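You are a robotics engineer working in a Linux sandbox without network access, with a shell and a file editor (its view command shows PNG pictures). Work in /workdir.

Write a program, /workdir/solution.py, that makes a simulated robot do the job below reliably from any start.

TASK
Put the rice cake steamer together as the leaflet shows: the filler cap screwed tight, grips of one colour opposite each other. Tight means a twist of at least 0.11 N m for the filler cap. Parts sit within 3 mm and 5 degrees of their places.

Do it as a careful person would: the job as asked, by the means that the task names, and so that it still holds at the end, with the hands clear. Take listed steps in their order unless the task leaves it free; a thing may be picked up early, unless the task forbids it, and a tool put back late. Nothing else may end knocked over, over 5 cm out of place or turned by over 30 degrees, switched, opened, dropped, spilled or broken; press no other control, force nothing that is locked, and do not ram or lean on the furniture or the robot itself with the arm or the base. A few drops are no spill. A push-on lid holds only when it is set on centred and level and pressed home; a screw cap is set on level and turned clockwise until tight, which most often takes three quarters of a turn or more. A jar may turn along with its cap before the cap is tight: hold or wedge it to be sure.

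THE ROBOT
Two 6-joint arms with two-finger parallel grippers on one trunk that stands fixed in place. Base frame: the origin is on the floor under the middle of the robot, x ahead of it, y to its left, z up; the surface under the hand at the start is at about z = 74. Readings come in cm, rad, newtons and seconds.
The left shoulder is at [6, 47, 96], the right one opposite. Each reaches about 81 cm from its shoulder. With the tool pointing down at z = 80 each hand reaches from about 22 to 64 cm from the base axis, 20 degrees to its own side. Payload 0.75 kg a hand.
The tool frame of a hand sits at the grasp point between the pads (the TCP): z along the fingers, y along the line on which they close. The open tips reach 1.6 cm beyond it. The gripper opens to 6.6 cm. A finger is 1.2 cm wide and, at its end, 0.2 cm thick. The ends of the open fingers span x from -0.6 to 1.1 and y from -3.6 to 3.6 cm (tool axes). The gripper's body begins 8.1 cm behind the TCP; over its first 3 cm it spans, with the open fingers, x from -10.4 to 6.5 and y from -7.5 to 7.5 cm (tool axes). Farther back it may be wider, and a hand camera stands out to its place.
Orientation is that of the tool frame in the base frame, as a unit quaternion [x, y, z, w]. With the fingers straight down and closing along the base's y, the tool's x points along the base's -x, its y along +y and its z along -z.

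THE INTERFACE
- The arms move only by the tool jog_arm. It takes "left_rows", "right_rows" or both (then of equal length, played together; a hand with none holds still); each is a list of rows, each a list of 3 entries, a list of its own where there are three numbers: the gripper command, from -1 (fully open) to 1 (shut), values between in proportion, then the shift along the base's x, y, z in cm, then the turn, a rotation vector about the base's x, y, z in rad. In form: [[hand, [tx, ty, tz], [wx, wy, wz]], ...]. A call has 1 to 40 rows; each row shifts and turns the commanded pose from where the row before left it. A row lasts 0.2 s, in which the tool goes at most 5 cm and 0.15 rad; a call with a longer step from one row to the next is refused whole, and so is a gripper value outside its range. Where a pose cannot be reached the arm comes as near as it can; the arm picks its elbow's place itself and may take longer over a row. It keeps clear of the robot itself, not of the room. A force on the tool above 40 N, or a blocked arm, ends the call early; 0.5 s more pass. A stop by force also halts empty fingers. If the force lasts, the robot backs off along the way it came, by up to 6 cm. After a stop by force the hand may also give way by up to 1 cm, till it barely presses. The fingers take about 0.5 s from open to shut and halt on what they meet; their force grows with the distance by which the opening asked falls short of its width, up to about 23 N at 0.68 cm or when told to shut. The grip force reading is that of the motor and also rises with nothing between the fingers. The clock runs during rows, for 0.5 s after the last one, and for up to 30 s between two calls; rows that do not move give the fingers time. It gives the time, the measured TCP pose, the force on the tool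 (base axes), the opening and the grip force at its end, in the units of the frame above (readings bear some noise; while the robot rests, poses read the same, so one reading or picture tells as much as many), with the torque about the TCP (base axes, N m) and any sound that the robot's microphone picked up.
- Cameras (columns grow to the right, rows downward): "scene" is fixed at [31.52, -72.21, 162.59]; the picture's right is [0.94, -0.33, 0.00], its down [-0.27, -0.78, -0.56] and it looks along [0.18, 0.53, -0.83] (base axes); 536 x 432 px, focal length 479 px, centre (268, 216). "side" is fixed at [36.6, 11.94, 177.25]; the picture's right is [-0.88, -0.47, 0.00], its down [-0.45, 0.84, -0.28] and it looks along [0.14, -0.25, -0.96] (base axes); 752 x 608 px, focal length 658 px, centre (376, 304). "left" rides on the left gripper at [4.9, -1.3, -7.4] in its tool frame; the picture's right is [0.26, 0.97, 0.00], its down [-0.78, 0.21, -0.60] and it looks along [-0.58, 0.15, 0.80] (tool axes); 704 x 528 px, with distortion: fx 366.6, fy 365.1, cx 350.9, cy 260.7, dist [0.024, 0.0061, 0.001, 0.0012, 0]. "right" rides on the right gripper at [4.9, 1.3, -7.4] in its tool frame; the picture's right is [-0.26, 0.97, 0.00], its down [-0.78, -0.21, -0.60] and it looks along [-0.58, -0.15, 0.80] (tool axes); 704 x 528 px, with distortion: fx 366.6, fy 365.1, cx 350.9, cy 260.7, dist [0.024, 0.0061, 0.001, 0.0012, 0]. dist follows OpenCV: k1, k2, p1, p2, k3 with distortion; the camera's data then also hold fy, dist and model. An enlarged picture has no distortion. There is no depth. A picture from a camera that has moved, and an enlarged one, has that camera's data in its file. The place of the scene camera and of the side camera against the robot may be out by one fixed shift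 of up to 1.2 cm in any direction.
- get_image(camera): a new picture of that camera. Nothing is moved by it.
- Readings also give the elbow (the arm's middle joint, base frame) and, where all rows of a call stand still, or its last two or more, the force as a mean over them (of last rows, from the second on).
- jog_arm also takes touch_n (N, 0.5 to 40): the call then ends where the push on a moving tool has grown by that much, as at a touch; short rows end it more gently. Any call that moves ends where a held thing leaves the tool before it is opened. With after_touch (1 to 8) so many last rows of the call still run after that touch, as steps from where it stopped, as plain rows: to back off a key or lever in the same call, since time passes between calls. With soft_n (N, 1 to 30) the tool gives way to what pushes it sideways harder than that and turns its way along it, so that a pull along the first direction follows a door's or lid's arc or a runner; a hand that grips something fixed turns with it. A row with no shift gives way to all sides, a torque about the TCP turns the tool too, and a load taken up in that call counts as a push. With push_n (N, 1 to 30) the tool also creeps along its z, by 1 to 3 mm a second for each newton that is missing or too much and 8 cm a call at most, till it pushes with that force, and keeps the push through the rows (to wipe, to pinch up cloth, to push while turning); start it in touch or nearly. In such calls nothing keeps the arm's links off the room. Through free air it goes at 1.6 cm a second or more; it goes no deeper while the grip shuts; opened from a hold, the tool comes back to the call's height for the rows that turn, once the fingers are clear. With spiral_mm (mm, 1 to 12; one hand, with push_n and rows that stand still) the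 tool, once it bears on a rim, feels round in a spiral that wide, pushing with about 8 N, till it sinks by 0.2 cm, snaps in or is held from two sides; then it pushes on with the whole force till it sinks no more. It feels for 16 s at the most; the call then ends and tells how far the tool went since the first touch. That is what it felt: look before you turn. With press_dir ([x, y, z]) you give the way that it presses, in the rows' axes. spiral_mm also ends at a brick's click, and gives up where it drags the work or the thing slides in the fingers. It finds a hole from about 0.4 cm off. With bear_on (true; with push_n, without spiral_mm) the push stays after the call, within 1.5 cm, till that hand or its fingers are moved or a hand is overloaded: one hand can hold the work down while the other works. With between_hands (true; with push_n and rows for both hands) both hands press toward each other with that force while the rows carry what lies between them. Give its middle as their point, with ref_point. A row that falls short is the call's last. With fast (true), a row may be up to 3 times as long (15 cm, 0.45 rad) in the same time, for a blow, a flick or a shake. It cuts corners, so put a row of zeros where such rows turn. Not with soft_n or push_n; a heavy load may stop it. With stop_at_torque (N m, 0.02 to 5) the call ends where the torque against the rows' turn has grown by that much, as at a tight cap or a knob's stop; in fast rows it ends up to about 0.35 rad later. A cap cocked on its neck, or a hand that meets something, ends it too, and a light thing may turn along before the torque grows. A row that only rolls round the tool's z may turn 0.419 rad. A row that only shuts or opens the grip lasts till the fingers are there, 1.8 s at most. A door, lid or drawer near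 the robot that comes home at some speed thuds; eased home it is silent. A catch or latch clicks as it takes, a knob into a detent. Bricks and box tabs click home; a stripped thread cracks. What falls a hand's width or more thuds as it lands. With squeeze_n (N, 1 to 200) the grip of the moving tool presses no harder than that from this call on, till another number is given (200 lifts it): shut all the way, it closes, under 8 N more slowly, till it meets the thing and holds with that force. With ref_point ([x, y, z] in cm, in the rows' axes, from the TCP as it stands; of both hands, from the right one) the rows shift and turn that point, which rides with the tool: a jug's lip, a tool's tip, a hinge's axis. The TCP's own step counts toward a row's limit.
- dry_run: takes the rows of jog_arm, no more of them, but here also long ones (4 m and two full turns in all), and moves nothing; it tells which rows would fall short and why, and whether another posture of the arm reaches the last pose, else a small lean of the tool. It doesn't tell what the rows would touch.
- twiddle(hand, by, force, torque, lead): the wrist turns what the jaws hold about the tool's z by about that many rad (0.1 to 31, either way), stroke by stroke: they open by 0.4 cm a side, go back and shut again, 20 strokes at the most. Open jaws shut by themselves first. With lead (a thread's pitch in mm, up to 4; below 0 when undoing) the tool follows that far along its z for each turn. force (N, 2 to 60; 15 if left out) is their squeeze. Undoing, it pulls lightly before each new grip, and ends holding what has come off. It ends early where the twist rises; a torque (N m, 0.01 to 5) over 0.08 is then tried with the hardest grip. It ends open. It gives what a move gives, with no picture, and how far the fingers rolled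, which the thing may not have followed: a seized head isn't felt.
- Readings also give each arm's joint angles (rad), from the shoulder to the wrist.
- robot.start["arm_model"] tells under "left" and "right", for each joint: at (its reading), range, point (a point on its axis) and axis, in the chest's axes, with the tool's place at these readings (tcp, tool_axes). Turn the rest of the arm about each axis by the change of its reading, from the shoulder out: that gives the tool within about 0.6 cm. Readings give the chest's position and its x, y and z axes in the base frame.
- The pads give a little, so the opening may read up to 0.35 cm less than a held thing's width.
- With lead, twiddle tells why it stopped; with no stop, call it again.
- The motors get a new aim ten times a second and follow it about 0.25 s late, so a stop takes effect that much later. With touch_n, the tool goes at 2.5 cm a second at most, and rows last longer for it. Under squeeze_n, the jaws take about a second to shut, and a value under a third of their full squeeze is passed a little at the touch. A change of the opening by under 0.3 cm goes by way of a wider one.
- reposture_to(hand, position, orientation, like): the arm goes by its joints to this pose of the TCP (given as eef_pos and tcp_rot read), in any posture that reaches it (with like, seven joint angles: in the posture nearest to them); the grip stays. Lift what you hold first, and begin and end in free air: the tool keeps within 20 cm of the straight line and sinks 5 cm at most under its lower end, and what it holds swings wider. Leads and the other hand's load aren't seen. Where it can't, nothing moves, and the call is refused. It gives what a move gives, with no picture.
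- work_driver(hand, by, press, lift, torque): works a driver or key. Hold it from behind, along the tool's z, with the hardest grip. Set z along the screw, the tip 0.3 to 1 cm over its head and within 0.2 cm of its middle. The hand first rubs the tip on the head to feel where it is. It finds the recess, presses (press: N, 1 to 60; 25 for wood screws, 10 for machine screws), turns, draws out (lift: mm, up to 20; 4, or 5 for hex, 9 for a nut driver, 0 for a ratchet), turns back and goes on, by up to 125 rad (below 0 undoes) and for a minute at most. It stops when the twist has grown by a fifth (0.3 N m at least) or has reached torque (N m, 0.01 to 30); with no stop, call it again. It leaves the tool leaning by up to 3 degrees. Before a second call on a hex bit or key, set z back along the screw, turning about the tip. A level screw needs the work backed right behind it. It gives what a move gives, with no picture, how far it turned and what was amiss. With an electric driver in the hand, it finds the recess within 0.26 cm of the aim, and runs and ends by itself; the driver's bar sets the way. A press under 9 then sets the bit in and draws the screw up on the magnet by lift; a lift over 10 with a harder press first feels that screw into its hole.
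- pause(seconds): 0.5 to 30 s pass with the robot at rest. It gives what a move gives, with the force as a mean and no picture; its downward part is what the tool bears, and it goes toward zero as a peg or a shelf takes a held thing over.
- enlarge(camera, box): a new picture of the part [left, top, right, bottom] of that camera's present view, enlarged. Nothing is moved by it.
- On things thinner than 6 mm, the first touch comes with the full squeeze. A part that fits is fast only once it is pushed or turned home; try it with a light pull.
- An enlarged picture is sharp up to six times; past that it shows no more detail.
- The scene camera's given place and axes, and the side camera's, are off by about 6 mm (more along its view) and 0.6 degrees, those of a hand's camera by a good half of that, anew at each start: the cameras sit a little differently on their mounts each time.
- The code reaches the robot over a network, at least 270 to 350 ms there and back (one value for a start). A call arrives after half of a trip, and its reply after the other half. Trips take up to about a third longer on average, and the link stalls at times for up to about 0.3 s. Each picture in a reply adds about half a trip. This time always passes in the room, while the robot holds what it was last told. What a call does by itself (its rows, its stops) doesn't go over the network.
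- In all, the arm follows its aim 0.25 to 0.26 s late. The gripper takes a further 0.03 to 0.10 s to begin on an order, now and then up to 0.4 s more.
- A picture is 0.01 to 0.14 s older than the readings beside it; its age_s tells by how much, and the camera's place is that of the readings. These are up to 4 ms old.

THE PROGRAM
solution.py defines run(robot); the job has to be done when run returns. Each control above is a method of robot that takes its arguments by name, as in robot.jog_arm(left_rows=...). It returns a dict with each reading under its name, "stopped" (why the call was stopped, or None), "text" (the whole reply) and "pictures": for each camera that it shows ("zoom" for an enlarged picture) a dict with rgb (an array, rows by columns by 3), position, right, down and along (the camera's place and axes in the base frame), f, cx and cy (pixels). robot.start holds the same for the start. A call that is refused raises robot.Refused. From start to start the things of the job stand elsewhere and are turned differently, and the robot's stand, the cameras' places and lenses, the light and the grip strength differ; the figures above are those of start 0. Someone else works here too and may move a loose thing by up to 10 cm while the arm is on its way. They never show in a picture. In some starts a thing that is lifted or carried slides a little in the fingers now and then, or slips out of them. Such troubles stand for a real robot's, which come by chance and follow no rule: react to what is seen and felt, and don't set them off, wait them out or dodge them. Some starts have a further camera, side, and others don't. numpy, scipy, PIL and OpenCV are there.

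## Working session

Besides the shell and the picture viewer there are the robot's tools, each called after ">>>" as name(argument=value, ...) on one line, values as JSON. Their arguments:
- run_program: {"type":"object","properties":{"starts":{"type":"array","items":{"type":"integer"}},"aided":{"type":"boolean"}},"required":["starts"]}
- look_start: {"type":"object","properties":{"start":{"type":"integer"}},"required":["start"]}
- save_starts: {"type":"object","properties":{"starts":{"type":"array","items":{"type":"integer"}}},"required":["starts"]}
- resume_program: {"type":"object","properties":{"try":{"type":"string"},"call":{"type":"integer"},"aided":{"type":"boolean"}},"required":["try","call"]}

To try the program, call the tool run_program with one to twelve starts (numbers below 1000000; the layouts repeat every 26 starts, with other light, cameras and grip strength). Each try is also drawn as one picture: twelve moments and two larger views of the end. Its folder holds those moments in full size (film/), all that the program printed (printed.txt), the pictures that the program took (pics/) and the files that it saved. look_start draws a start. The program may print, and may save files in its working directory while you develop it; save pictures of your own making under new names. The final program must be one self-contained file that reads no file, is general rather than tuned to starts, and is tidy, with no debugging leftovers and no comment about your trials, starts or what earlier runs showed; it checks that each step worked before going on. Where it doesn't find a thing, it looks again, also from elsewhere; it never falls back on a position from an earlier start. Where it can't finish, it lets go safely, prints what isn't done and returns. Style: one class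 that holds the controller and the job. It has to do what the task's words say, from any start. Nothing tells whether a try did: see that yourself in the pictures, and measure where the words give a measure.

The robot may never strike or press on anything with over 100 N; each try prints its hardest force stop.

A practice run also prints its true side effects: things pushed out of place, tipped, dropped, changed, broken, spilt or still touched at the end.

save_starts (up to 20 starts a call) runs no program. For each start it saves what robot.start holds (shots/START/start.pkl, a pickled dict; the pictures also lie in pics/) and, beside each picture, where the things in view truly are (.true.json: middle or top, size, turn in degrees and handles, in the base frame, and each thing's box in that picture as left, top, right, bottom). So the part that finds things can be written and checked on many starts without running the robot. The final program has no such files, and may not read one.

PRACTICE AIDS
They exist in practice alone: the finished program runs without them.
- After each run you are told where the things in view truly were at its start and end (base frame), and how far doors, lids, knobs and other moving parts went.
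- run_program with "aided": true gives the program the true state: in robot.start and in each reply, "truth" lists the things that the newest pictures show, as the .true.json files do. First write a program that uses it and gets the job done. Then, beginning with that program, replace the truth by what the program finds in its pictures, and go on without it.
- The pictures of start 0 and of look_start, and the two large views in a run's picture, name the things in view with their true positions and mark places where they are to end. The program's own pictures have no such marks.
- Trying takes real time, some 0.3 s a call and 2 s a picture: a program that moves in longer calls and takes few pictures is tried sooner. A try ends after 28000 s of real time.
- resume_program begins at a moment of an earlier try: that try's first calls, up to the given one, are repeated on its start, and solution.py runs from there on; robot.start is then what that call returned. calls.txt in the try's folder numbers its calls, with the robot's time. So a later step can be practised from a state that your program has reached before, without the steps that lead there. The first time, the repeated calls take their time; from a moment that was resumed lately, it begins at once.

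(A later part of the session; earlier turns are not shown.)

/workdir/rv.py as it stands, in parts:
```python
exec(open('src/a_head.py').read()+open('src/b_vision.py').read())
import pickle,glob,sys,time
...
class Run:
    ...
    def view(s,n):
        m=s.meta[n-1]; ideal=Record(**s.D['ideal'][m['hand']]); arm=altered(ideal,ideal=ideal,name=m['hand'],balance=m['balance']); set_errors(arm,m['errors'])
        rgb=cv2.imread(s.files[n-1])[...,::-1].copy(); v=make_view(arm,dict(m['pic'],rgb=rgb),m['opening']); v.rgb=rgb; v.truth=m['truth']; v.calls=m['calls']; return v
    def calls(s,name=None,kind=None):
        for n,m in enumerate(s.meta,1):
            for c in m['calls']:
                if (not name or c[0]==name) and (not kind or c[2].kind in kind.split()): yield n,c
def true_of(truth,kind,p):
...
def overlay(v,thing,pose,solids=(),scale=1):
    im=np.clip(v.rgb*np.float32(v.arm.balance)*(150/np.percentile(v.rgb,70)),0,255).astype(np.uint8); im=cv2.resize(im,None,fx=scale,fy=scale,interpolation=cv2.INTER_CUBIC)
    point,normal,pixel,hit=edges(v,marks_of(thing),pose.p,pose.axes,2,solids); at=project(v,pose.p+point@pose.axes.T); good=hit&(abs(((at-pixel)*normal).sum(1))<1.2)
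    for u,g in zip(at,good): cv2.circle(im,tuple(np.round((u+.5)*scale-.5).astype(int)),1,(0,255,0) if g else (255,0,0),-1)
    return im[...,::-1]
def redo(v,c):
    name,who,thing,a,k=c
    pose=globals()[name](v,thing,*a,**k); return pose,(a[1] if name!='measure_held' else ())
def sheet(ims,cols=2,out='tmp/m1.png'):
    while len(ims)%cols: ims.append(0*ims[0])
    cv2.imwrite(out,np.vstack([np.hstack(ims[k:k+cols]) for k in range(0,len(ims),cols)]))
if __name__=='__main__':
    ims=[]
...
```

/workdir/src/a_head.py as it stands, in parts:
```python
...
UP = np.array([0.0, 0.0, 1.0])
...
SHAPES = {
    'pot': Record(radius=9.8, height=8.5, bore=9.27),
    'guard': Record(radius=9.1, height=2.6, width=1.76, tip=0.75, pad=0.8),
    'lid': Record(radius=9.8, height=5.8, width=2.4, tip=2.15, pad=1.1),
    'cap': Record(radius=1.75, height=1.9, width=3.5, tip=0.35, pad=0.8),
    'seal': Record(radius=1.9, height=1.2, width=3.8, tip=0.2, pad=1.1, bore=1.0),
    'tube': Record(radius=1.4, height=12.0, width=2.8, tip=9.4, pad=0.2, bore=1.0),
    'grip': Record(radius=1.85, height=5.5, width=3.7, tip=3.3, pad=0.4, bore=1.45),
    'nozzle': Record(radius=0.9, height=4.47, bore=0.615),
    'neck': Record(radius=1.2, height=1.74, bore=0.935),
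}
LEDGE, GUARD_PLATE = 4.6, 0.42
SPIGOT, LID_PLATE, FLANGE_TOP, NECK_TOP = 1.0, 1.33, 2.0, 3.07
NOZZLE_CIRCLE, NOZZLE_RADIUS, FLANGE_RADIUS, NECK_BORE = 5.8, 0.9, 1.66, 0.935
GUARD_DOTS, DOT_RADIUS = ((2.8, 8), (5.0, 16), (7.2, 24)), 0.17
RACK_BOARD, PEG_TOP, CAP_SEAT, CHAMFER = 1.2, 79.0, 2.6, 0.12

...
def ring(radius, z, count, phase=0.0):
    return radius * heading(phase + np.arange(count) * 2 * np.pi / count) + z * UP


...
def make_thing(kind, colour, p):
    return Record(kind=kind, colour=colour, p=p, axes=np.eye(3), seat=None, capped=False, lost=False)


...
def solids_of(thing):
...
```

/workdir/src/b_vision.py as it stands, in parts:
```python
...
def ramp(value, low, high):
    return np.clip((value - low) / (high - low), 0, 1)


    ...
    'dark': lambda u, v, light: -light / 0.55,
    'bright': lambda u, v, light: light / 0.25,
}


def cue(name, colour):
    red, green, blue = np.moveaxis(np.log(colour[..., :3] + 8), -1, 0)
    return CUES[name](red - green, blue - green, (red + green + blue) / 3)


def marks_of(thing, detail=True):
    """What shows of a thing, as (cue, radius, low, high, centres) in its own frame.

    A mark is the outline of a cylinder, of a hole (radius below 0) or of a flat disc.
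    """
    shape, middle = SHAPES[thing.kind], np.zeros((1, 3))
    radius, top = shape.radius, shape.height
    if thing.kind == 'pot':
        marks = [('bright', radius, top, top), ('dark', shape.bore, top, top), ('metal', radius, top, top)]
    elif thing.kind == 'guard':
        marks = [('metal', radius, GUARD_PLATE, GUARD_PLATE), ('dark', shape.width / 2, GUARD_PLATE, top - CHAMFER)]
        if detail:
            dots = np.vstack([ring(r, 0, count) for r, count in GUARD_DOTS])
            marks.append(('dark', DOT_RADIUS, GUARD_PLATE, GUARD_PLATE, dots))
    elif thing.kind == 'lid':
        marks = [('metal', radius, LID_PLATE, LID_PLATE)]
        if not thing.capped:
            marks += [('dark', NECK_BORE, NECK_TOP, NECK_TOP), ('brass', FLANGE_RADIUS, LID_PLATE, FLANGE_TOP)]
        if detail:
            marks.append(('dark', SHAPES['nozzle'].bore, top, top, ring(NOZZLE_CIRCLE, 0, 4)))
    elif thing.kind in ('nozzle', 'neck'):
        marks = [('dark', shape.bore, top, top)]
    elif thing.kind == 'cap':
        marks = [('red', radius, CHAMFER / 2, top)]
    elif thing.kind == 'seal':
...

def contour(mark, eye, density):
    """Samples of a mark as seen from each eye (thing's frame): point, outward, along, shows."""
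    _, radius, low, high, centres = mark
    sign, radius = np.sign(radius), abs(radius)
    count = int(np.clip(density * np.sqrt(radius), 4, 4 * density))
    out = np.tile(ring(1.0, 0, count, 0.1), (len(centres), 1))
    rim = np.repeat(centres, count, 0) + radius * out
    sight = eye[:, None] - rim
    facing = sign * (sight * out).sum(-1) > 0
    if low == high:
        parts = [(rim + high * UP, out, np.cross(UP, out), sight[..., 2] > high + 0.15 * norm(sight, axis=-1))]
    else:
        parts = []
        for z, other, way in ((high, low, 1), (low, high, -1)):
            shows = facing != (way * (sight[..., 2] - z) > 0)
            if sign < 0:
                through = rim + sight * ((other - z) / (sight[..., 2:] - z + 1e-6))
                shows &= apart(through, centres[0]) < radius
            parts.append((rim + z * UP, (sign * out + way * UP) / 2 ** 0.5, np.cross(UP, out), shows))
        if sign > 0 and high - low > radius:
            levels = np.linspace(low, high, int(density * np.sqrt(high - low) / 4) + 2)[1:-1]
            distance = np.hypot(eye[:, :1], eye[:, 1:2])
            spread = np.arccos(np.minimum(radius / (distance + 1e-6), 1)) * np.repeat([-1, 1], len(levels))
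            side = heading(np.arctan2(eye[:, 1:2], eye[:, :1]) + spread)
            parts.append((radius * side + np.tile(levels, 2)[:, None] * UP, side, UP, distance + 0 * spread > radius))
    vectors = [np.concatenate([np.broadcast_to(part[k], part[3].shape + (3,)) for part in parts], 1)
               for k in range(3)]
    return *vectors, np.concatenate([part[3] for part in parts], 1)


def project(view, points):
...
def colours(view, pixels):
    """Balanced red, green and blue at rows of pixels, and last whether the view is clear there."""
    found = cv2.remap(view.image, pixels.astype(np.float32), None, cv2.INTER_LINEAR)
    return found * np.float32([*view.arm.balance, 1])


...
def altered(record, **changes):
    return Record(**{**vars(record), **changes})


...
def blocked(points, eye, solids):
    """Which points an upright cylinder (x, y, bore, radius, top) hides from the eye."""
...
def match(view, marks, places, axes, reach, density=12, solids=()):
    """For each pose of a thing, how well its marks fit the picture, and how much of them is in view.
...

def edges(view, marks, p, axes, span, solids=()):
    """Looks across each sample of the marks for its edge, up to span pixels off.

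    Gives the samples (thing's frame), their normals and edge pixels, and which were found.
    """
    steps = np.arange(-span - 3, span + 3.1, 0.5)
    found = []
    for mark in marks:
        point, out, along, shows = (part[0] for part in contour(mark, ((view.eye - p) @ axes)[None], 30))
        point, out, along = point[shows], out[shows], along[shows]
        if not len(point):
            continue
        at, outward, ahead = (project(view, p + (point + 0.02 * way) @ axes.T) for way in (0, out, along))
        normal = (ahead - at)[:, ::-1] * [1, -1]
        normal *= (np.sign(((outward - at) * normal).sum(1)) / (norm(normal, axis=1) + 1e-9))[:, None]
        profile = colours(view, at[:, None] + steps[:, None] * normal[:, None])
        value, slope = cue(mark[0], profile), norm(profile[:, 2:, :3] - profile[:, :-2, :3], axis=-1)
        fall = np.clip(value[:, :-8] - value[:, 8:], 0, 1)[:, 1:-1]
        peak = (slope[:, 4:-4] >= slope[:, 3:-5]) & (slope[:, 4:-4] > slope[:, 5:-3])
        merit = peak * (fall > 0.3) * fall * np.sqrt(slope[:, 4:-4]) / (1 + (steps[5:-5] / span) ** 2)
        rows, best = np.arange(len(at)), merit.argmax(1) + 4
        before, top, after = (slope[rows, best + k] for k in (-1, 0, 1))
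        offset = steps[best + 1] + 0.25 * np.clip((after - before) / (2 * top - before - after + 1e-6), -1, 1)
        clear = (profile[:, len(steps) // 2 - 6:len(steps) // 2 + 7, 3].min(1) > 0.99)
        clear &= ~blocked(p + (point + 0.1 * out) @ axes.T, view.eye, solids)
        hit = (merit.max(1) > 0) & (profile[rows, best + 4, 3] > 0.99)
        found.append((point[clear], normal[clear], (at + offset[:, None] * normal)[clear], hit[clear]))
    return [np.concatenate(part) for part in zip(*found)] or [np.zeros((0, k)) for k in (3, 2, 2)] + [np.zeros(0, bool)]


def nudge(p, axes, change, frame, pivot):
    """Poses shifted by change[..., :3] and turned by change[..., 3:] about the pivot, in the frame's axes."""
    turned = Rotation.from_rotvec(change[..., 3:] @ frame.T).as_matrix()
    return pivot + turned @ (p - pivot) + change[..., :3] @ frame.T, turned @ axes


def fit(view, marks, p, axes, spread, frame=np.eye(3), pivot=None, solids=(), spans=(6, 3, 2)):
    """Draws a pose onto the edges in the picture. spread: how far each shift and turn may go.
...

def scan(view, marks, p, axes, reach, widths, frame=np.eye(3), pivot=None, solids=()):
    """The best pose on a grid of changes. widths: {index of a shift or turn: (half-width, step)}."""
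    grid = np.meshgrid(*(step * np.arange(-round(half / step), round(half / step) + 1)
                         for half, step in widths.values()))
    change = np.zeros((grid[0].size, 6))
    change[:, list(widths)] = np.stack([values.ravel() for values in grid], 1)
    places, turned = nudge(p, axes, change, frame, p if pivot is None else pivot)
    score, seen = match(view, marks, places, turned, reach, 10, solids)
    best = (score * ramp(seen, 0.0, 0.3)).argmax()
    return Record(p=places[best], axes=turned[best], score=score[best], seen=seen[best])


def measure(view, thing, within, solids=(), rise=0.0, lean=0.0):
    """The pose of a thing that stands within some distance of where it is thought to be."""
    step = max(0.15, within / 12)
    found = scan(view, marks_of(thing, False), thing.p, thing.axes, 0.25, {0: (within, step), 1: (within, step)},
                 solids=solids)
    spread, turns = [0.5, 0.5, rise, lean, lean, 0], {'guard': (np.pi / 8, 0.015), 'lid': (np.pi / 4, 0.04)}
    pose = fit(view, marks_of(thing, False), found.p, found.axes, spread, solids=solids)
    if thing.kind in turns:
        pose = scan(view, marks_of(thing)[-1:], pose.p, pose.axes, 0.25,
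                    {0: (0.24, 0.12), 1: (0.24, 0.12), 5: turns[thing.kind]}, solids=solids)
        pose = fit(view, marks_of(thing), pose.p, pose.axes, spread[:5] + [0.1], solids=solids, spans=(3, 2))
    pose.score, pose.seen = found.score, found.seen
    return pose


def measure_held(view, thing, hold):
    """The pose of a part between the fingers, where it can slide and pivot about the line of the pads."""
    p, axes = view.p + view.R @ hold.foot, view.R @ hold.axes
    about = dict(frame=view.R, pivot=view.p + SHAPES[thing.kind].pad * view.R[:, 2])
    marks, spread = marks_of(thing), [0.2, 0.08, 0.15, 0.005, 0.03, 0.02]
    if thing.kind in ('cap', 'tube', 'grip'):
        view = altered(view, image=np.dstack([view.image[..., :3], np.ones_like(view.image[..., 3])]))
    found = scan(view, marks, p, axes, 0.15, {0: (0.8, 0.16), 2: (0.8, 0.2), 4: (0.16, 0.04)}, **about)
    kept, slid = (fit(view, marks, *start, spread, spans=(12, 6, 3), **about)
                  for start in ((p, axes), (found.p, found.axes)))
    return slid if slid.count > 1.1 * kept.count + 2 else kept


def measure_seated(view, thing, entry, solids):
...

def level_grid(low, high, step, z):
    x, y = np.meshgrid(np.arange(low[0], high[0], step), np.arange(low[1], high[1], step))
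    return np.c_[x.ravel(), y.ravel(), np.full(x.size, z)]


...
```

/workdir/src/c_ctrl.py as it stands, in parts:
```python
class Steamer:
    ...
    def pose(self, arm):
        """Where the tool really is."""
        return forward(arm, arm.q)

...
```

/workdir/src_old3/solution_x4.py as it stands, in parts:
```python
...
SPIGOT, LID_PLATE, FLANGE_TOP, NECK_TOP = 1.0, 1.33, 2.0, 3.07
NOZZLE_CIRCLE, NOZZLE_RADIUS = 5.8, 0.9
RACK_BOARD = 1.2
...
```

```bash
cd /workdir && cp -r src src_old5 && python - <<'EOF'
import re
p='src/b_vision.py'; s=open(p).read()
a=s.index('def edges('); b=s.index('def nudge(')
s=s[:a]+'''def edges(view, marks, p, axes, span, solids=()):
    """Looks across each sample of the marks for its edge, up to span units off.

    A unit is a pixel, or GRAIN on the thing if that is more. Gives the samples (thing's frame),
    their normals (units per pixel) and edge pixels, and which were found.
    """
    steps = np.arange(-span - 3, span + 3.1, 0.5)
    found = []
    for mark in marks:
        point, out, along, shows = (part[0] for part in contour(mark, ((view.eye - p) @ axes)[None], 30))
        point, out, along = point[shows], out[shows], along[shows]
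        if not len(point):
            continue
        at, outward, ahead = (project(view, p + (point + 0.02 * way) @ axes.T) for way in (0, out, along))
        unit = np.clip(GRAIN * view.focal[0] / norm(p + point @ axes.T - view.eye, axis=1), 1, 4)[:, None]
        normal = (ahead - at)[:, ::-1] * [1, -1]
        normal *= unit * (np.sign(((outward - at) * normal).sum(1)) / (norm(normal, axis=1) + 1e-9))[:, None]
        profile = colours(view, at[:, None] + steps[:, None] * normal[:, None])
        value, slope = cue(mark[0], profile), norm(profile[:, 2:, :3] - profile[:, :-2, :3], axis=-1)
        fall = np.clip(value[:, :-8] - value[:, 8:], 0, 1)[:, 1:-1]
        peak = (slope[:, 4:-4] >= slope[:, 3:-5]) & (slope[:, 4:-4] > slope[:, 5:-3])
        merit = peak * (fall > 0.3) * fall * np.sqrt(slope[:, 4:-4]) / (1 + (steps[5:-5] / span) ** 2)
        rows, best = np.arange(len(at)), merit.argmax(1) + 4
        before, top, after = (slope[rows, best + k] for k in (-1, 0, 1))
        offset = steps[best + 1] + 0.25 * np.clip((after - before) / (2 * top - before - after + 1e-6), -1, 1)
        clear = profile[:, len(steps) // 2 - 6:len(steps) // 2 + 7, 3].min(1) > 0.99
        clear &= ~blocked(p + (point + 0.1 * out) @ axes.T, view.eye, solids)
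        hit = (merit.max(1) > 0) & (profile[rows, best + 4, 3] > 0.99)
        found.append([part[clear] for part in (point, normal / unit ** 2, at + offset[:, None] * normal, hit)])
    nothing = [np.zeros((0, k)) for k in (3, 2, 2)] + [np.zeros(0, bool)]
    return [np.concatenate(part) for part in zip(nothing, *found)]


'''+s[b:]
open(p,'w').write(s)
p='src/a_head.py'; s=open(p).read()
s=s.replace("RACK_BOARD, PEG_TOP, CAP_SEAT, CHAMFER = 1.2, 79.0, 2.6, 0.12","RACK_BOARD, PEG_TOP, CHAMFER, GRAIN = 1.2, 79.0, 0.12, 0.05")
open(p,'w').write(s)
EOF
cat > dims3.py <<'EOF'
exec(open('rv.py').read().split("if __name__")[0])
from scipy import optimize
runs=[Run(d) for d in ('013_start0','013_start3','013_start6','013_start10')]
for kind in sys.argv[1:]:
    data=[]
    for R in runs:
        for n,c in R.calls('measure',kind):
            if c[1]!='confirm': continue
            v=R.view(n); pose,S=redo(v,c); th=c[2]
            for mi,m in enumerate(marks_of(th)):
                point,normal,pixel,hit=edges(v,[m],pose.p,pose.axes,4,S)
                data.append((v,pose.p,mi,m,point[hit],normal[hit],pixel[hit],n))
    ids={k:i for i,k in enumerate(dict.fromkeys(id(d[0]) for d in data))}; M=len(marks_of(th)); print(kind,len(ids),[m[:4] for m in marks_of(th)])
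    def res(x):
        out=[]
        for v,p,mi,m,point,normal,pixel,n in data:
            dr,dl,dh,dt=x[4*mi:4*mi+4]; i=ids[id(v)]; P=point.copy(); r=np.hypot(P[:,0],P[:,1])[:,None]
            t=(P[:,2]-m[2])/(m[3]-m[2]) if m[3]>m[2] else np.ones(len(P))
            P[:,:2]*=1+(dr+dt*t[:,None])/r; P[:,2]+=dl*(1-t)+dh*t
            out.append(((project(v,p+x[4*M+3*i:4*M+3*i+3]+P)-pixel)*normal).sum(1))
        z=x[4*M:].reshape(-1,3)[:,2]
        return np.concatenate(out+[z/0.02,x[:4*M]*np.tile([1,3,3,1e3],M)])
    r=optimize.least_squares(res,np.zeros(4*M+3*len(ids)),loss='soft_l1',f_scale=.6)
    print(r.x[:4*M].reshape(M,4).round(3),'rms',np.median(abs(r.fun)),'mean shift',r.x[4*M:].reshape(-1,3).mean(0))
EOF
OMP_NUM_THREADS=1 python dims3.py cap seal tube grip
```

```text
cap 11 [('red', 1.75, 0.06, 1.9)]
[[-0.01  0.27 -0.06  0.  ]] rms 0.2538319691256761 mean shift [ 0.   -0.08  0.1 ]
seal 11 [('dark', 1.9, 0.12, 1.2), ('dark', -1.0, 0.12, 1.2)]
[[-0.01  0.07 -0.03 -0.  ]
 [-0.04  0.1   0.31 -0.  ]] rms 0.12411021815358131 mean shift [-0.13  0.05  0.3 ]
tube 6 [('dark', 1.0, 12.0, 12.0), ('yellow', 1.4, 0.12, 12.0), ('bright', 1.4, 12.0, 12.0)]
[[-0.03  0.   -0.01 -0.  ]
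 [-0.01  0.45 -0.02 -0.  ]
 [-0.02 -0.   -0.01 -0.  ]] rms 0.2153666051316488 mean shift [ 0.   -0.01  0.  ]
grip 3 [('green', 1.85, 0.12, 5.5), ('dark', 1.45, 5.5, 5.5)]
[[-0.04  0.78  0.21  0.  ]
 [-0.01 -0.    0.19 -0.  ]] rms 0.3928267258525611 mean shift [-0.42 -0.09  0.34]
```

```bash
cd /workdir && sed -i 's/p+x\[4\*M+3\*i:4\*M+3\*i+3\]+P/p+x[4*M+3*i:4*M+3*i+3]*[1,1,0]+P/' dims3.py && OMP_NUM_THREADS=1 python dims3.py cap seal tube grip; grep -n "held" runs/013_start*/log.txt | grep "grip" | cut -c1-170 | head -5
```

```text
cap 11 [('red', 1.75, 0.06, 1.9)]
[[-0.01  0.28 -0.04  0.  ]] rms 0.397681830771026 mean shift [ 0.1  -0.06  0.  ]
seal 11 [('dark', 1.9, 0.12, 1.2), ('dark', -1.0, 0.12, 1.2)]
[[-0.01 -0.03 -0.08  0.  ]
 [-0.03  0.02  0.25 -0.  ]] rms 0.13079338528541626 mean shift [0.04 0.02 0.  ]
tube 6 [('dark', 1.0, 12.0, 12.0), ('yellow', 1.4, 0.12, 12.0), ('bright', 1.4, 12.0, 12.0)]
[[-0.03 -0.   -0.01 -0.  ]
 [-0.01  0.46 -0.02 -0.  ]
 [-0.02  0.   -0.01 -0.  ]] rms 0.20882270092331773 mean shift [ 0.   -0.01  0.  ]
grip 3 [('green', 1.85, 0.12, 5.5), ('dark', 1.45, 5.5, 5.5)]
[[-0.01  0.17  0.07  0.  ]
 [ 0.01  0.    0.06  0.  ]] rms 0.5650097068823948 mean shift [-0.11 -0.01  0.  ]
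runs/013_start0/log.txt:59:380   #57 held pick grip (50.30 -1.07 76.90) chg (0.03 0.05 -0.05) err (-0.22 -0.32 -0.05) lean 1.0/1.0 sh 0.81 n 89 
runs/013_start0/log.txt:61:385   #58 held put_down grip (56.92 -32.37 75.94) chg (-0.00 0.01 -0.00) err (-0.17 -0.36 -0.11) lean 0.3/1.0 sh 0.84 n 92 
```

```bash
cd /workdir && python - <<'EOF'
exec(open('rv.py').read().split("if __name__")[0])
ims=[]
for d,n in (('013_start10',184),('013_start3',112),('013_start10',189),('013_start10',194),('013_start10',247),('013_start10',253)):
    R=Run(d); v=R.view(n); c=v.calls[-1 if n!=253 else 0]; pose,S=redo(v,c); u=project(v,pose.p+UP*SHAPES[c[2].kind].height*(.5 if n!=247 else 1))
    im=overlay(v,c[2],pose,S,2); h=230
    if n==253: im=cv2.resize(overlay(v,c[2],pose,S,1),(460,460))
    else: im=cv2.getRectSubPix(np.ascontiguousarray(im),(2*h,2*h),(float(2*u[0]),float(2*u[1])))
    ims.append(im); print(n,c[2].kind,pose.p,pose.share)
sheet(ims,3)
EOF
```

```text
184 cap [ 55.46 -30.36  85.06] 0.6779661016949152
112 cap [ 55.18 -37.    85.81] 0.6101694915254238
189 cap [ 55.72 -30.51  83.85] 0.9491525423728814
194 seal [ 58.65 -25.6   88.58] 0.8958333333333334
247 nozzle [ 50.74 -26.15  82.83] 0.5217391304347826
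253 lid [ 55.69 -30.51  81.5 ] 0.6568627450980392
```

View /workdir/tmp/m1.png

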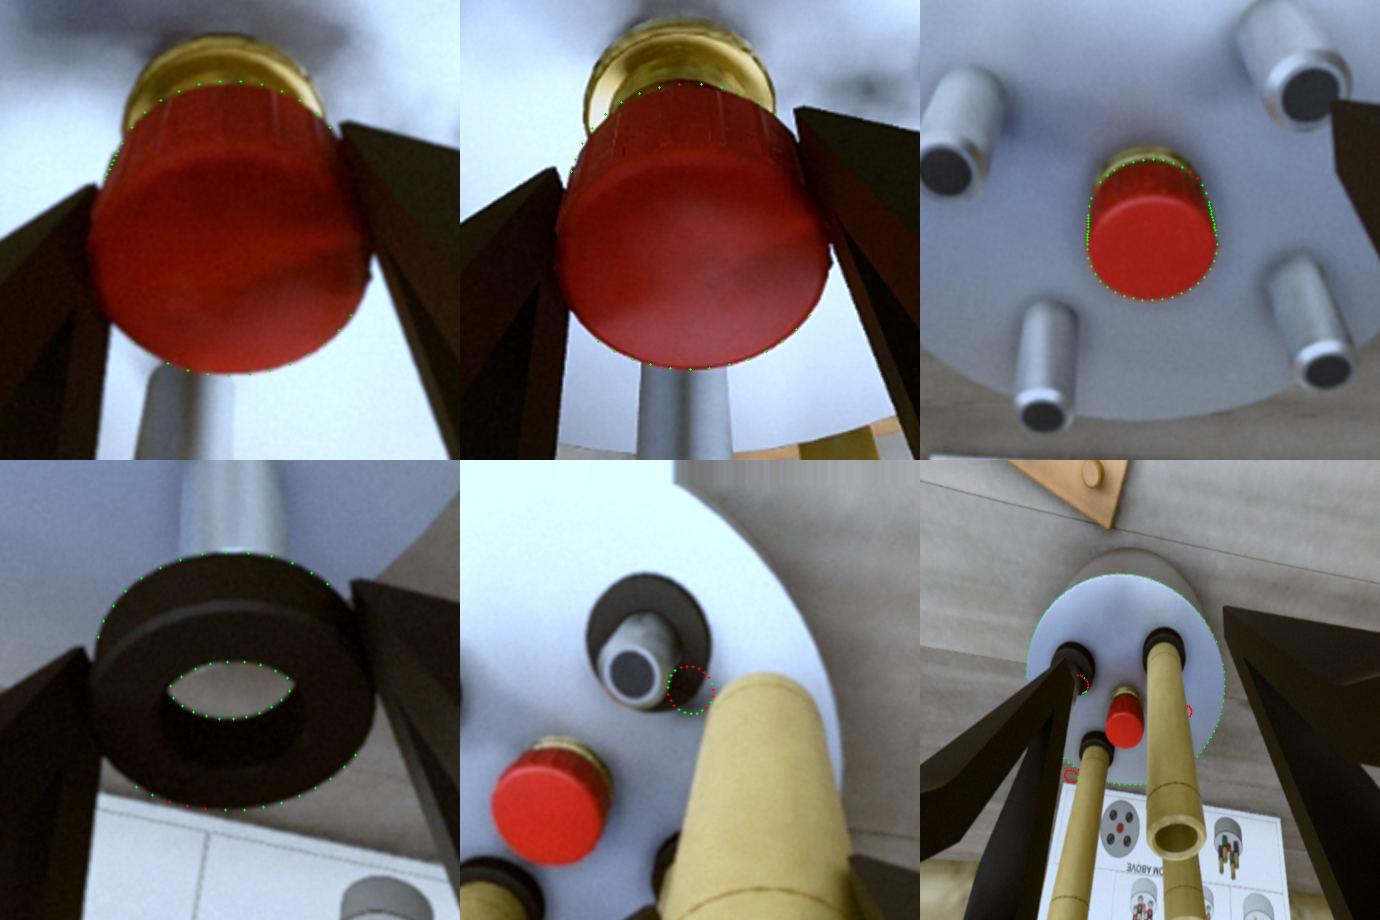

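```bash
cd /workdir && cat > dims4.py <<'EOF'
exec(open('rv.py').read().split("if __name__")[0])
runs=[Run(d) for d in ('013_start0','013_start3','013_start6','013_start10')]
kind=sys.argv[1]; old=marks_of
data=[(R.view(n),c) for R in runs for n,c in R.calls(None,kind) if c[0]!='measure_seated' or kind!='tube']
for cand in eval(sys.argv[2]):
    def marks_of(thing,detail=True):
        m=old(thing,detail); return [(a[0],*c,a[4]) for a,c in zip(m,cand)]
    out={}
    for v,c in data:
        pose,S=redo(v,c); f,t=true_of(v.truth,kind,pose.p); mid=pose.p+(pose.axes[:,2]-UP)*SHAPES[kind].height/2
        out.setdefault(c[0],[]).append((*(mid-f),pose.share))
    print(cand,*[f'{k[8:]}: z {np.nanmean(np.array(o)[:,2]):.2f}±{np.nanstd(np.array(o)[:,2]):.2f} sh {np.mean(np.array(o)[:,3]):.2f} min {np.min(np.array(o)[:,3]):.2f} |' for k,o in out.items()])
EOF
export OMP_NUM_THREADS=1; (python dims4.py cap "[[(r,l,h)] for r in (1.70,1.72) for l,h in ((.05,1.82),(.12,1.8),(.2,1.85))]" &  python dims4.py seal "[[(r,l,h),(-b,l,h)] for r,b in ((1.88,1.0),(1.89,1.02),(1.87,1.02)) for l,h in ((.1,1.1),(.06,1.14))]" > tmp/o2.txt; wait; cat tmp/o2.txt; python dims4.py tube "[[(b,12,12),(r,l,12),(r2,12,12)] for b,r,r2,l in ((.97,1.39,1.38,.12),(.97,1.38,1.36,.12))]")
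```

```text
[(1.7, 0.05, 1.82)] : z 0.05±0.00 sh 0.79 min 0.00 | held: z 0.04±0.04 sh 0.62 min 0.56 | seated: z -0.12±0.00 sh 0.75 min 0.75 |
[(1.7, 0.12, 1.8)] : z 0.05±0.00 sh 0.83 min 0.00 | held: z 0.07±0.05 sh 0.77 min 0.69 | seated: z -0.12±0.00 sh 0.72 min 0.72 |
[(1.7, 0.2, 1.85)] : z 0.05±0.00 sh 0.87 min 0.00 | held: z 0.04±0.04 sh 0.75 min 0.64 | seated: z -0.17±0.00 sh 0.72 min 0.72 |
[(1.72, 0.05, 1.82)] : z 0.05±0.00 sh 0.85 min 0.00 | held: z -0.03±0.04 sh 0.63 min 0.54 | seated: z -0.17±0.00 sh 0.86 min 0.86 |
[(1.72, 0.12, 1.8)] : z 0.05±0.00 sh 0.89 min 0.00 | held: z 0.00±0.04 sh 0.76 min 0.67 | seated: z -0.17±0.00 sh 0.79 min 0.79 |
[(1.72, 0.2, 1.85)] : z 0.05±0.00 sh 0.89 min 0.00 | held: z -0.03±0.04 sh 0.75 min 0.64 | seated: z -0.21±0.00 sh 0.77 min 0.77 |
[(1.88, 0.1, 1.1), (-1.0, 0.1, 1.1)] : z 0.00±0.00 sh 0.83 min 0.81 | held: z 0.01±0.05 sh 0.91 min 0.63 | seated: z -0.04±0.01 sh 0.99 min 0.97 |
[(1.88, 0.06, 1.14), (-1.0, 0.06, 1.14)] : z 0.00±0.00 sh 0.84 min 0.81 | held: z -0.07±0.05 sh 0.92 min 0.66 | seated: z -0.05±0.02 sh 0.99 min 0.97 |
[(1.89, 0.1, 1.1), (-1.02, 0.1, 1.1)] : z 0.00±0.00 sh 0.83 min 0.80 | held: z -0.01±0.05 sh 0.91 min 0.64 | seated: z -0.05±0.01 sh 0.99 min 0.97 |
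[(1.89, 0.06, 1.14), (-1.02, 0.06, 1.14)] : z 0.00±0.00 sh 0.83 min 0.80 | held: z -0.09±0.05 sh 0.92 min 0.66 | seated: z -0.06±0.02 sh 0.99 min 0.97 |
[(1.87, 0.1, 1.1), (-1.02, 0.1, 1.1)] : z 0.00±0.00 sh 0.80 min 0.67 | held: z 0.05±0.05 sh 0.91 min 0.60 | seated: z -0.02±0.01 sh 0.99 min 0.97 |
[(1.87, 0.06, 1.14), (-1.02, 0.06, 1.14)] : z 0.00±0.00 sh 0.83 min 0.80 | held: z -0.03±0.05 sh 0.91 min 0.62 | seated: z -0.04±0.01 sh 0.99 min 0.97 |
[(0.97, 12, 12), (1.39, 0.12, 12), (1.38, 12, 12)] : z 0.00±0.00 sh 0.85 min 0.76 | held: z -0.08±0.04 sh 0.76 min 0.68 |
[(0.97, 12, 12), (1.38, 0.12, 12), (1.36, 12, 12)] : z 0.00±0.00 sh 0.85 min 0.78 | held: z -0.05±0.04 sh 0.76 min 0.69 |
```

```bash
cd /workdir && python - <<'EOF'
p='src/b_vision.py'; s=open(p).read()
a=s.index('def marks_of('); b=s.index('def contour(')
s=s[:a]+'''def marks_of(thing, detail=True):
    """What shows of a thing, as (cue, radius, low, high, centres) in its own frame.

    A mark is the outline of a cylinder, of a hole (radius below 0) or of a flat disc.
    With detail, a disc's last mark tells how it is turned.
    """
    marks = [(name or thing.colour, *sizes, np.zeros((1, 3))) for name, *sizes in OUTLINES[thing.kind]]
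    if thing.load or (thing.seat and thing.kind in ('seal', 'grip')):
        marks = marks[:1]
    if detail and thing.kind == 'guard':
        marks.append(('dark', DOT_RADIUS, 0, 0, np.vstack([ring(r, GUARD_PLATE, count) for r, count in GUARD_DOTS])))
    if detail and thing.kind == 'lid':
        marks.append((*OUTLINES['nozzle' if thing.load < 5 else 'seal'][0], ring(NOZZLE_CIRCLE, LID_PLATE, 4)))
    return marks


'''+s[b:]
s=s.replace('''    'bright': lambda u, v, light: light / 0.25,
}
''','''    'bright': lambda u, v, light: light / 0.25,
}
# The edges that show of each kind: cue (None for the thing's own colour), radius, lower and upper end.
OUTLINES = {
    'pot': [('bright', 9.8, 8.5, 8.5), ('dark', 9.27, 8.5, 8.5), ('metal', 9.8, 8.5, 8.5)],
    'guard': [('metal', 9.1, 0.42, 0.42), ('dark', 0.88, 0.42, 2.48)],
    'lid': [('metal', 9.8, 1.33, 1.33), ('dark', 0.935, 3.07, 3.07), ('brass', 1.66, 1.33, 2.0)],
    'nozzle': [('dark', 0.615, 4.47, 4.47)],
    'neck': [('dark', 0.935, 1.74, 1.74)],
    'cap': [('red', 1.72, 0.12, 1.8)],
    'seal': [('dark', 1.88, 0.1, 1.1), ('dark', -1.01, 0.1, 1.1)],
    'tube': [('dark', 0.97, 12.0, 12.0), ('yellow', 1.38, 0.12, 12.0), ('bright', 1.36, 12.0, 12.0)],
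    'grip': [(None, 1.83, 0.12, 5.5), ('dark', 1.45, 5.5, 5.5)],
}
''')
a=s.index('def scan('); b=s.index('def level_grid(')
s=s[:a]+'''def scan(view, marks, p, axes, reach, widths, frame=np.eye(3), pivot=None, solids=()):
    """The best pose on a grid of changes. widths: {index of a shift or turn: (half-width, step)}."""
    grid = np.meshgrid(*(step * np.arange(-round(half / step), round(half / step) + 1)
                         for half, step in widths.values()))
    change = np.zeros((grid[0].size, 6))
    change[:, list(widths)] = np.stack([values.ravel() for values in grid], 1)
    places, turned = nudge(p, axes, change, frame, p if pivot is None else pivot)
    score, seen = match(view, marks, places, turned, reach, 10, solids)
    best = (score * ramp(seen, 0.0, 0.3) * (2 + seen)).argmax()
    return Record(p=places[best], axes=turned[best], score=score[best], seen=seen[best])


def own_solids(thing, p, axes):
    """The parts of a thing that may hide its other marks."""
    return solids_of(altered(thing, p=p, axes=axes))[2:]


def measure(view, thing, within, solids=(), rise=0.0, lean=0.0):
    """The pose of a thing that stands within some distance of where it is thought to be."""
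    step, plain = max(0.15, within / 12), marks_of(thing, False)
    pose = found = scan(view, plain, thing.p, thing.axes, 0.25, {0: (within, step), 1: (within, step)}, solids=solids)
    spread, turns = [0.5, 0.5, rise, lean, lean, 0], {'guard': (np.pi / 8, 0.015), 'lid': (np.pi / 4, 0.04)}
    if thing.kind in turns:
        pose = fit(view, plain, pose.p, pose.axes, [0.5, 0.5, 0, 0, 0, 0], solids=solids)
        pose = scan(view, marks_of(thing)[-1:], pose.p, pose.axes, 0.25,
                    {0: (0.24, 0.12), 1: (0.24, 0.12), 5: turns[thing.kind]}, solids=solids)
        spread[5], solids = 0.1, [*solids, *own_solids(thing, pose.p, pose.axes)]
    spans = (3, 2) if thing.kind == 'guard' and not lean else (6, 3, 2)
    pose = fit(view, marks_of(thing), pose.p, pose.axes, spread, solids=solids, spans=spans)
    return altered(pose, score=found.score, seen=found.seen)


def measure_held(view, thing, hold):
    """The pose of a part between the fingers, where it can slide and pivot about the line of the pads."""
    p, axes = view.p + view.R @ hold.foot, view.R @ hold.axes
    about = dict(frame=view.R, pivot=view.p + SHAPES[thing.kind].pad * view.R[:, 2], solids=own_solids(thing, p, axes))
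    pivots = 0.002 if thing.kind == 'cap' else 0.03
    marks, spread = marks_of(thing), [0.2, 0.08, 0.15, 0.003, pivots, 0.02]
    if thing.kind in ('cap', 'tube', 'grip'):
        view = altered(view, image=np.dstack([view.image[..., :3], np.ones_like(view.image[..., 3])]))
    found = scan(view, marks, p, axes, 0.15, {0: (0.8, 0.16), 2: (0.8, 0.2), 4: (5 * pivots, 0.04)}, **about)
    kept, slid = (fit(view, marks, *start, spread, spans=(9, 5, 3), **about)
                  for start in ((p, axes), (found.p, found.axes)))
    return slid if slid.count > 1.1 * kept.count + 2 else kept


def measure_seated(view, thing, entry, solids):
    """The pose of a part that should be in its seat, but may be stuck up to entry higher or askew.

    The result's limit is the lean at which the part cannot be seated.
    """
    if SHAPES[thing.kind].radius > 5:
        return altered(measure(view, thing, 1.0, solids, rise=0.6, lean=0.1), limit=0.035)
    marks, lean = marks_of(thing), 0.03 * (thing.kind == 'tube')
    found = scan(view, marks, thing.p + entry / 2 * UP, np.eye(3), 0.2, {2: (entry / 2 + 0.3, 0.1)}, solids=solids)
    return altered(fit(view, marks, found.p, found.axes, [0.04, 0.04, 0.3, lean, lean, 0], solids=solids), limit=0.08)


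'''+s[b:]
open(p,'w').write(s)
p='src/a_head.py'; s=open(p).read()
s=s.replace("seat=None, capped=False, lost=False)","seat=None, load=0, lost=False)")
s=s.replace("""    'seal': Record(radius=1.9, height=1.2, width=3.8, tip=0.2, pad=1.1, bore=1.0),
    'tube': Record(radius=1.4, height=12.0, width=2.8, tip=9.4, pad=0.2, bore=1.0),
    'grip': Record(radius=1.85, height=5.5, width=3.7, tip=3.3, pad=0.4, bore=1.45),
    'nozzle': Record(radius=0.9, height=4.47, bore=0.615),
    'neck': Record(radius=1.2, height=1.74, bore=0.935),
""","""    'seal': Record(radius=1.9, height=1.2, width=3.8, tip=0.2, pad=1.1),
    'tube': Record(radius=1.4, height=12.0, width=2.8, tip=9.4, pad=0.2),
    'grip': Record(radius=1.85, height=5.5, width=3.7, tip=3.3, pad=0.4),
    'nozzle': Record(radius=0.9, height=4.47),
    'neck': Record(radius=1.2, height=1.74),
""")
s=s.replace("NOZZLE_CIRCLE, NOZZLE_RADIUS, FLANGE_RADIUS, NECK_BORE = 5.8, 0.9, 1.66, 0.935","NOZZLE_CIRCLE, NOZZLE_RADIUS = 5.8, 0.9")
s=s.replace("RACK_BOARD, PEG_TOP, CHAMFER, GRAIN = 1.2, 79.0, 0.12, 0.05","RACK_BOARD, PEG_TOP, GRAIN = 1.2, 79.0, 0.05")
open(p,'w').write(s)
EOF
cat > ev.py <<'EOF'
exec(open('rv.py').read().split("if __name__")[0])
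out={}; bad=[]
args=[a for a in sys.argv[1:] if '_start' in a]; kinds=' '.join(a for a in sys.argv[1:] if a not in args) or None
for d in args:
    R=Run(d); rows=[]; nseal=0
    for n,c in R.calls(None,kinds):
        th=c[2]
        if not hasattr(th,'load'):
            th.load=0
            if th.capped: th.load=5 if len(c[3])>1 and sum(abs(s[4]-84.03)<.05 for s in c[3][1])>=4 else 1
        v=R.view(n); pose,S=redo(v,c); kind=th.kind; mid=pose.p+(pose.axes[:,2]-UP)*SHAPES[kind].height/2; f,t=true_of(v.truth,kind,mid)
        rows.append((c[0][8:] or 'see',kind,n,c[1],mid-f,pose.share,getattr(pose,'score',1),np.degrees(np.arccos(min(pose.axes[2,2],1)))-t,v.arm.name))
    g=np.nanmedian([r[4] for r in rows],0)*[1,1,0]
    for r in rows:
        out.setdefault(r[:2],[]).append((*(r[4]-g),*r[5:8]))
        if norm(r[4]-g)>.3 or r[5]<.5 or abs(r[7])>2: bad.append((d[4:],*r[:4],(r[4]-g).round(2),'sh %.2f sc %.2f lean %.1f'%r[5:8]))
for k,o in sorted(out.items()):
    o=np.array(o); print(*k,len(o),'mean',np.nanmean(o[:,:3],0),'sd',np.nanstd(o[:,:3],0),'share %.2f min %.2f score min %.2f lean sd %.1f'%(o[:,3].mean(),o[:,3].min(),o[:,4].min(),np.sqrt(np.nanmean(o[:,5]**2))))
for b in bad[:30]: print(*b)
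EOF
export OMP_NUM_THREADS=1; python ev.py 013_start0 013_start3 > tmp/o1.txt & python ev.py 013_start6 013_start10 > tmp/o2.txt; wait; cat tmp/o1.txt tmp/o2.txt
```

```text
held cap 6 mean [ 0.05 -0.04  0.02] sd [0.09 0.04 0.04] share 0.76 min 0.69 score min 1.00 lean sd 0.6
held grip 2 mean [-0.02 -0.08 -0.05] sd [0.02 0.01 0.03] share 0.89 min 0.88 score min 1.00 lean sd 0.5
held guard 10 mean [ 0.01 -0.1   0.03] sd [0.04 0.08 0.03] share 0.93 min 0.90 score min 1.00 lean sd 0.4
held lid 6 mean [-0.01  0.01  0.1 ] sd [0.05 0.11 0.14] share 0.77 min 0.54 score min 1.00 lean sd 0.5
held seal 2 mean [-0.04 -0.03  0.1 ] sd [0.05 0.01 0.04] share 1.00 min 1.00 score min 1.00 lean sd 1.3
seated guard 2 mean [ 0.03 -0.05  0.03] sd [0.04 0.04 0.  ] share 0.92 min 0.90 score min 0.55 lean sd 0.2
seated lid 1 mean [ 0.01  0.01 -0.01] sd [0. 0. 0.] share 0.87 min 0.87 score min 0.85 lean sd 0.2
see cap 7 mean [-0.49  0.5   0.05] sd [1.13 1.3  0.  ] share 0.83 min 0.00 score min 0.00 lean sd 0.0
see grip 3 mean [-0.06 -0.13  0.05] sd [0.01 0.01 0.  ] share 0.96 min 0.94 score min 0.99 lean sd 0.0
see guard 7 mean [ 0.02 -0.13  0.  ] sd [0.09 0.05 0.  ] share 0.94 min 0.86 score min 0.73 lean sd 0.0
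see lid 70 mean [0.02 0.02 0.  ] sd [0.05 0.04 0.  ] share 0.81 min 0.59 score min 0.46 lean sd 0.0
see neck 1 mean [-0.    0.03  0.  ] sd [0. 0. 0.] share 1.00 min 1.00 score min 1.00 lean sd 0.0
see pot 17 mean [ 0.05 -0.07  0.05] sd [0.13 0.07 0.  ] share 0.94 min 0.88 score min 0.78 lean sd 0.0
see seal 3 mean [-0.07 -0.01  0.  ] sd [0.01 0.04 0.  ] share 0.83 min 0.80 score min 0.66 lean sd 0.0
start3 see cap 54 confirm [-3.27  3.68  0.05] sh 0.00 sc 0.00 lean 0.0
start3 held lid 91 put_down [-0.08  0.24  0.41] sh 0.61 sc 1.00 lean 0.9
start3 see pot 107 inspect [ 0.56 -0.04  0.05] sh 1.00 sc 0.83 lean 0.0
held cap 8 mean [ 0.09  0.04 -0.01] sd [0.05 0.05 0.03] share 0.76 min 0.72 score min 1.00 lean sd 2.5
held guard 14 mean [-0.01  0.01  0.03] sd [0.02 0.03 0.05] share 0.93 min 0.91 score min 1.00 lean sd 0.3
held lid 25 mean [0.02 0.02 0.07] sd [0.1  0.09 0.07] share 0.73 min 0.46 score min 1.00 lean sd 0.7
held seal 22 mean [ 0.   -0.03  0.01] sd [0.05 0.04 0.04] share 0.90 min 0.62 score min 1.00 lean sd 0.7
held tube 14 mean [-0.02 -0.03 -0.05] sd [0.03 0.03 0.05] share 0.77 min 0.68 score min 1.00 lean sd 0.4
seated cap 1 mean [ 0.01 -0.06 -0.17] sd [0. 0. 0.] share 0.79 min 0.79 score min 1.00 lean sd 0.0
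seated guard 2 mean [0.04 0.03 0.01] sd [0.03 0.   0.02] share 0.91 min 0.90 score min 0.60 lean sd 0.2
seated lid 4 mean [ 0.04 -0.02  0.05] sd [0.03 0.04 0.03] share 0.81 min 0.65 score min 0.60 lean sd 0.2
seated seal 4 mean [ 0.03  0.02 -0.04] sd [0.05 0.06 0.01] share 0.99 min 0.97 score min 1.00 lean sd 0.0
seated tube 4 mean [ 0.68  0.87 -0.07] sd [0.69 0.9  0.21] share 0.44 min 0.06 score min 1.00 lean sd 1.3
see cap 4 mean [-0.01 -0.06  0.05] sd [0.02 0.02 0.  ] share 1.00 min 1.00 score min 1.00 lean sd 0.0
see guard 9 mean [-0.   -0.02  0.  ] sd [0.02 0.04 0.  ] share 0.94 min 0.91 score min 0.90 lean sd 0.0
see lid 69 mean [-0.02  0.02  0.  ] sd [0.05 0.04 0.01] share 0.79 min 0.62 score min 0.63 lean sd 0.0
see neck 3 mean [0.02 0.07 0.  ] sd [0.04 0.01 0.  ] share 1.00 min 1.00 score min 0.99 lean sd 0.0
see nozzle 11 mean [0.03 0.1  0.  ] sd [0.08 0.44 0.  ] share 0.91 min 0.52 score min 0.81 lean sd 0.0
see pot 28 mean [ 0.08 -0.02  0.05] sd [0.17 0.14 0.  ] share 0.84 min 0.49 score min 0.66 lean sd 0.0
see seal 8 mean [-0.03 -0.06  0.  ] sd [0.02 0.03 0.  ] share 0.84 min 0.82 score min 0.68 lean sd 0.0
see tube 6 mean [-0.02 -0.07  0.  ] sd [0.03 0.03 0.  ] share 0.85 min 0.78 score min 0.70 lean sd 0.0
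start6 see pot 100 inspect [0.54 0.16 0.05] sh 0.72 sc 0.74 lean 0.0
start6 see pot 101 inspect [ 0.44 -0.57  0.05] sh 0.67 sc 0.74 lean 0.0
start6 see pot 102 confirm [ 0.24 -0.33  0.05] sh 0.87 sc 0.95 lean 0.0
start10 held lid 150 pick [-0.27 -0.2   0.17] sh 0.48 sc 1.00 lean -0.1
start10 held lid 151 enter [-0.06 -0.04  0.19] sh 0.46 sc 1.00 lean 1.5
start10 see pot 172 inspect [0.64 0.12 0.05] sh 0.49 sc 0.81 lean 0.0
start10 held cap 183 sight_guide [0.1  0.03 0.  ] sh 0.77 sc 1.00 lean -4.7
start10 held cap 184 enter [0.15 0.05 0.02] sh 0.77 sc 1.00 lean -2.7
start10 held cap 185 sight_guide [ 0.06  0.08 -0.02] sh 0.77 sc 1.00 lean -2.3
start10 held cap 186 enter [ 0.09  0.03 -0.05] sh 0.74 sc 1.00 lean -3.6
start10 see nozzle 247 sight_guide [0.21 1.5  0.  ] sh 0.52 sc 0.98 lean 0.0
start10 seated tube 253 inspect [1.26 1.62 0.25] sh 0.11 sc 1.00 lean 2.2
start10 seated tube 254 inspect [ 1.48  1.9  -0.34] sh 0.06 sc 1.00 lean 1.4
```

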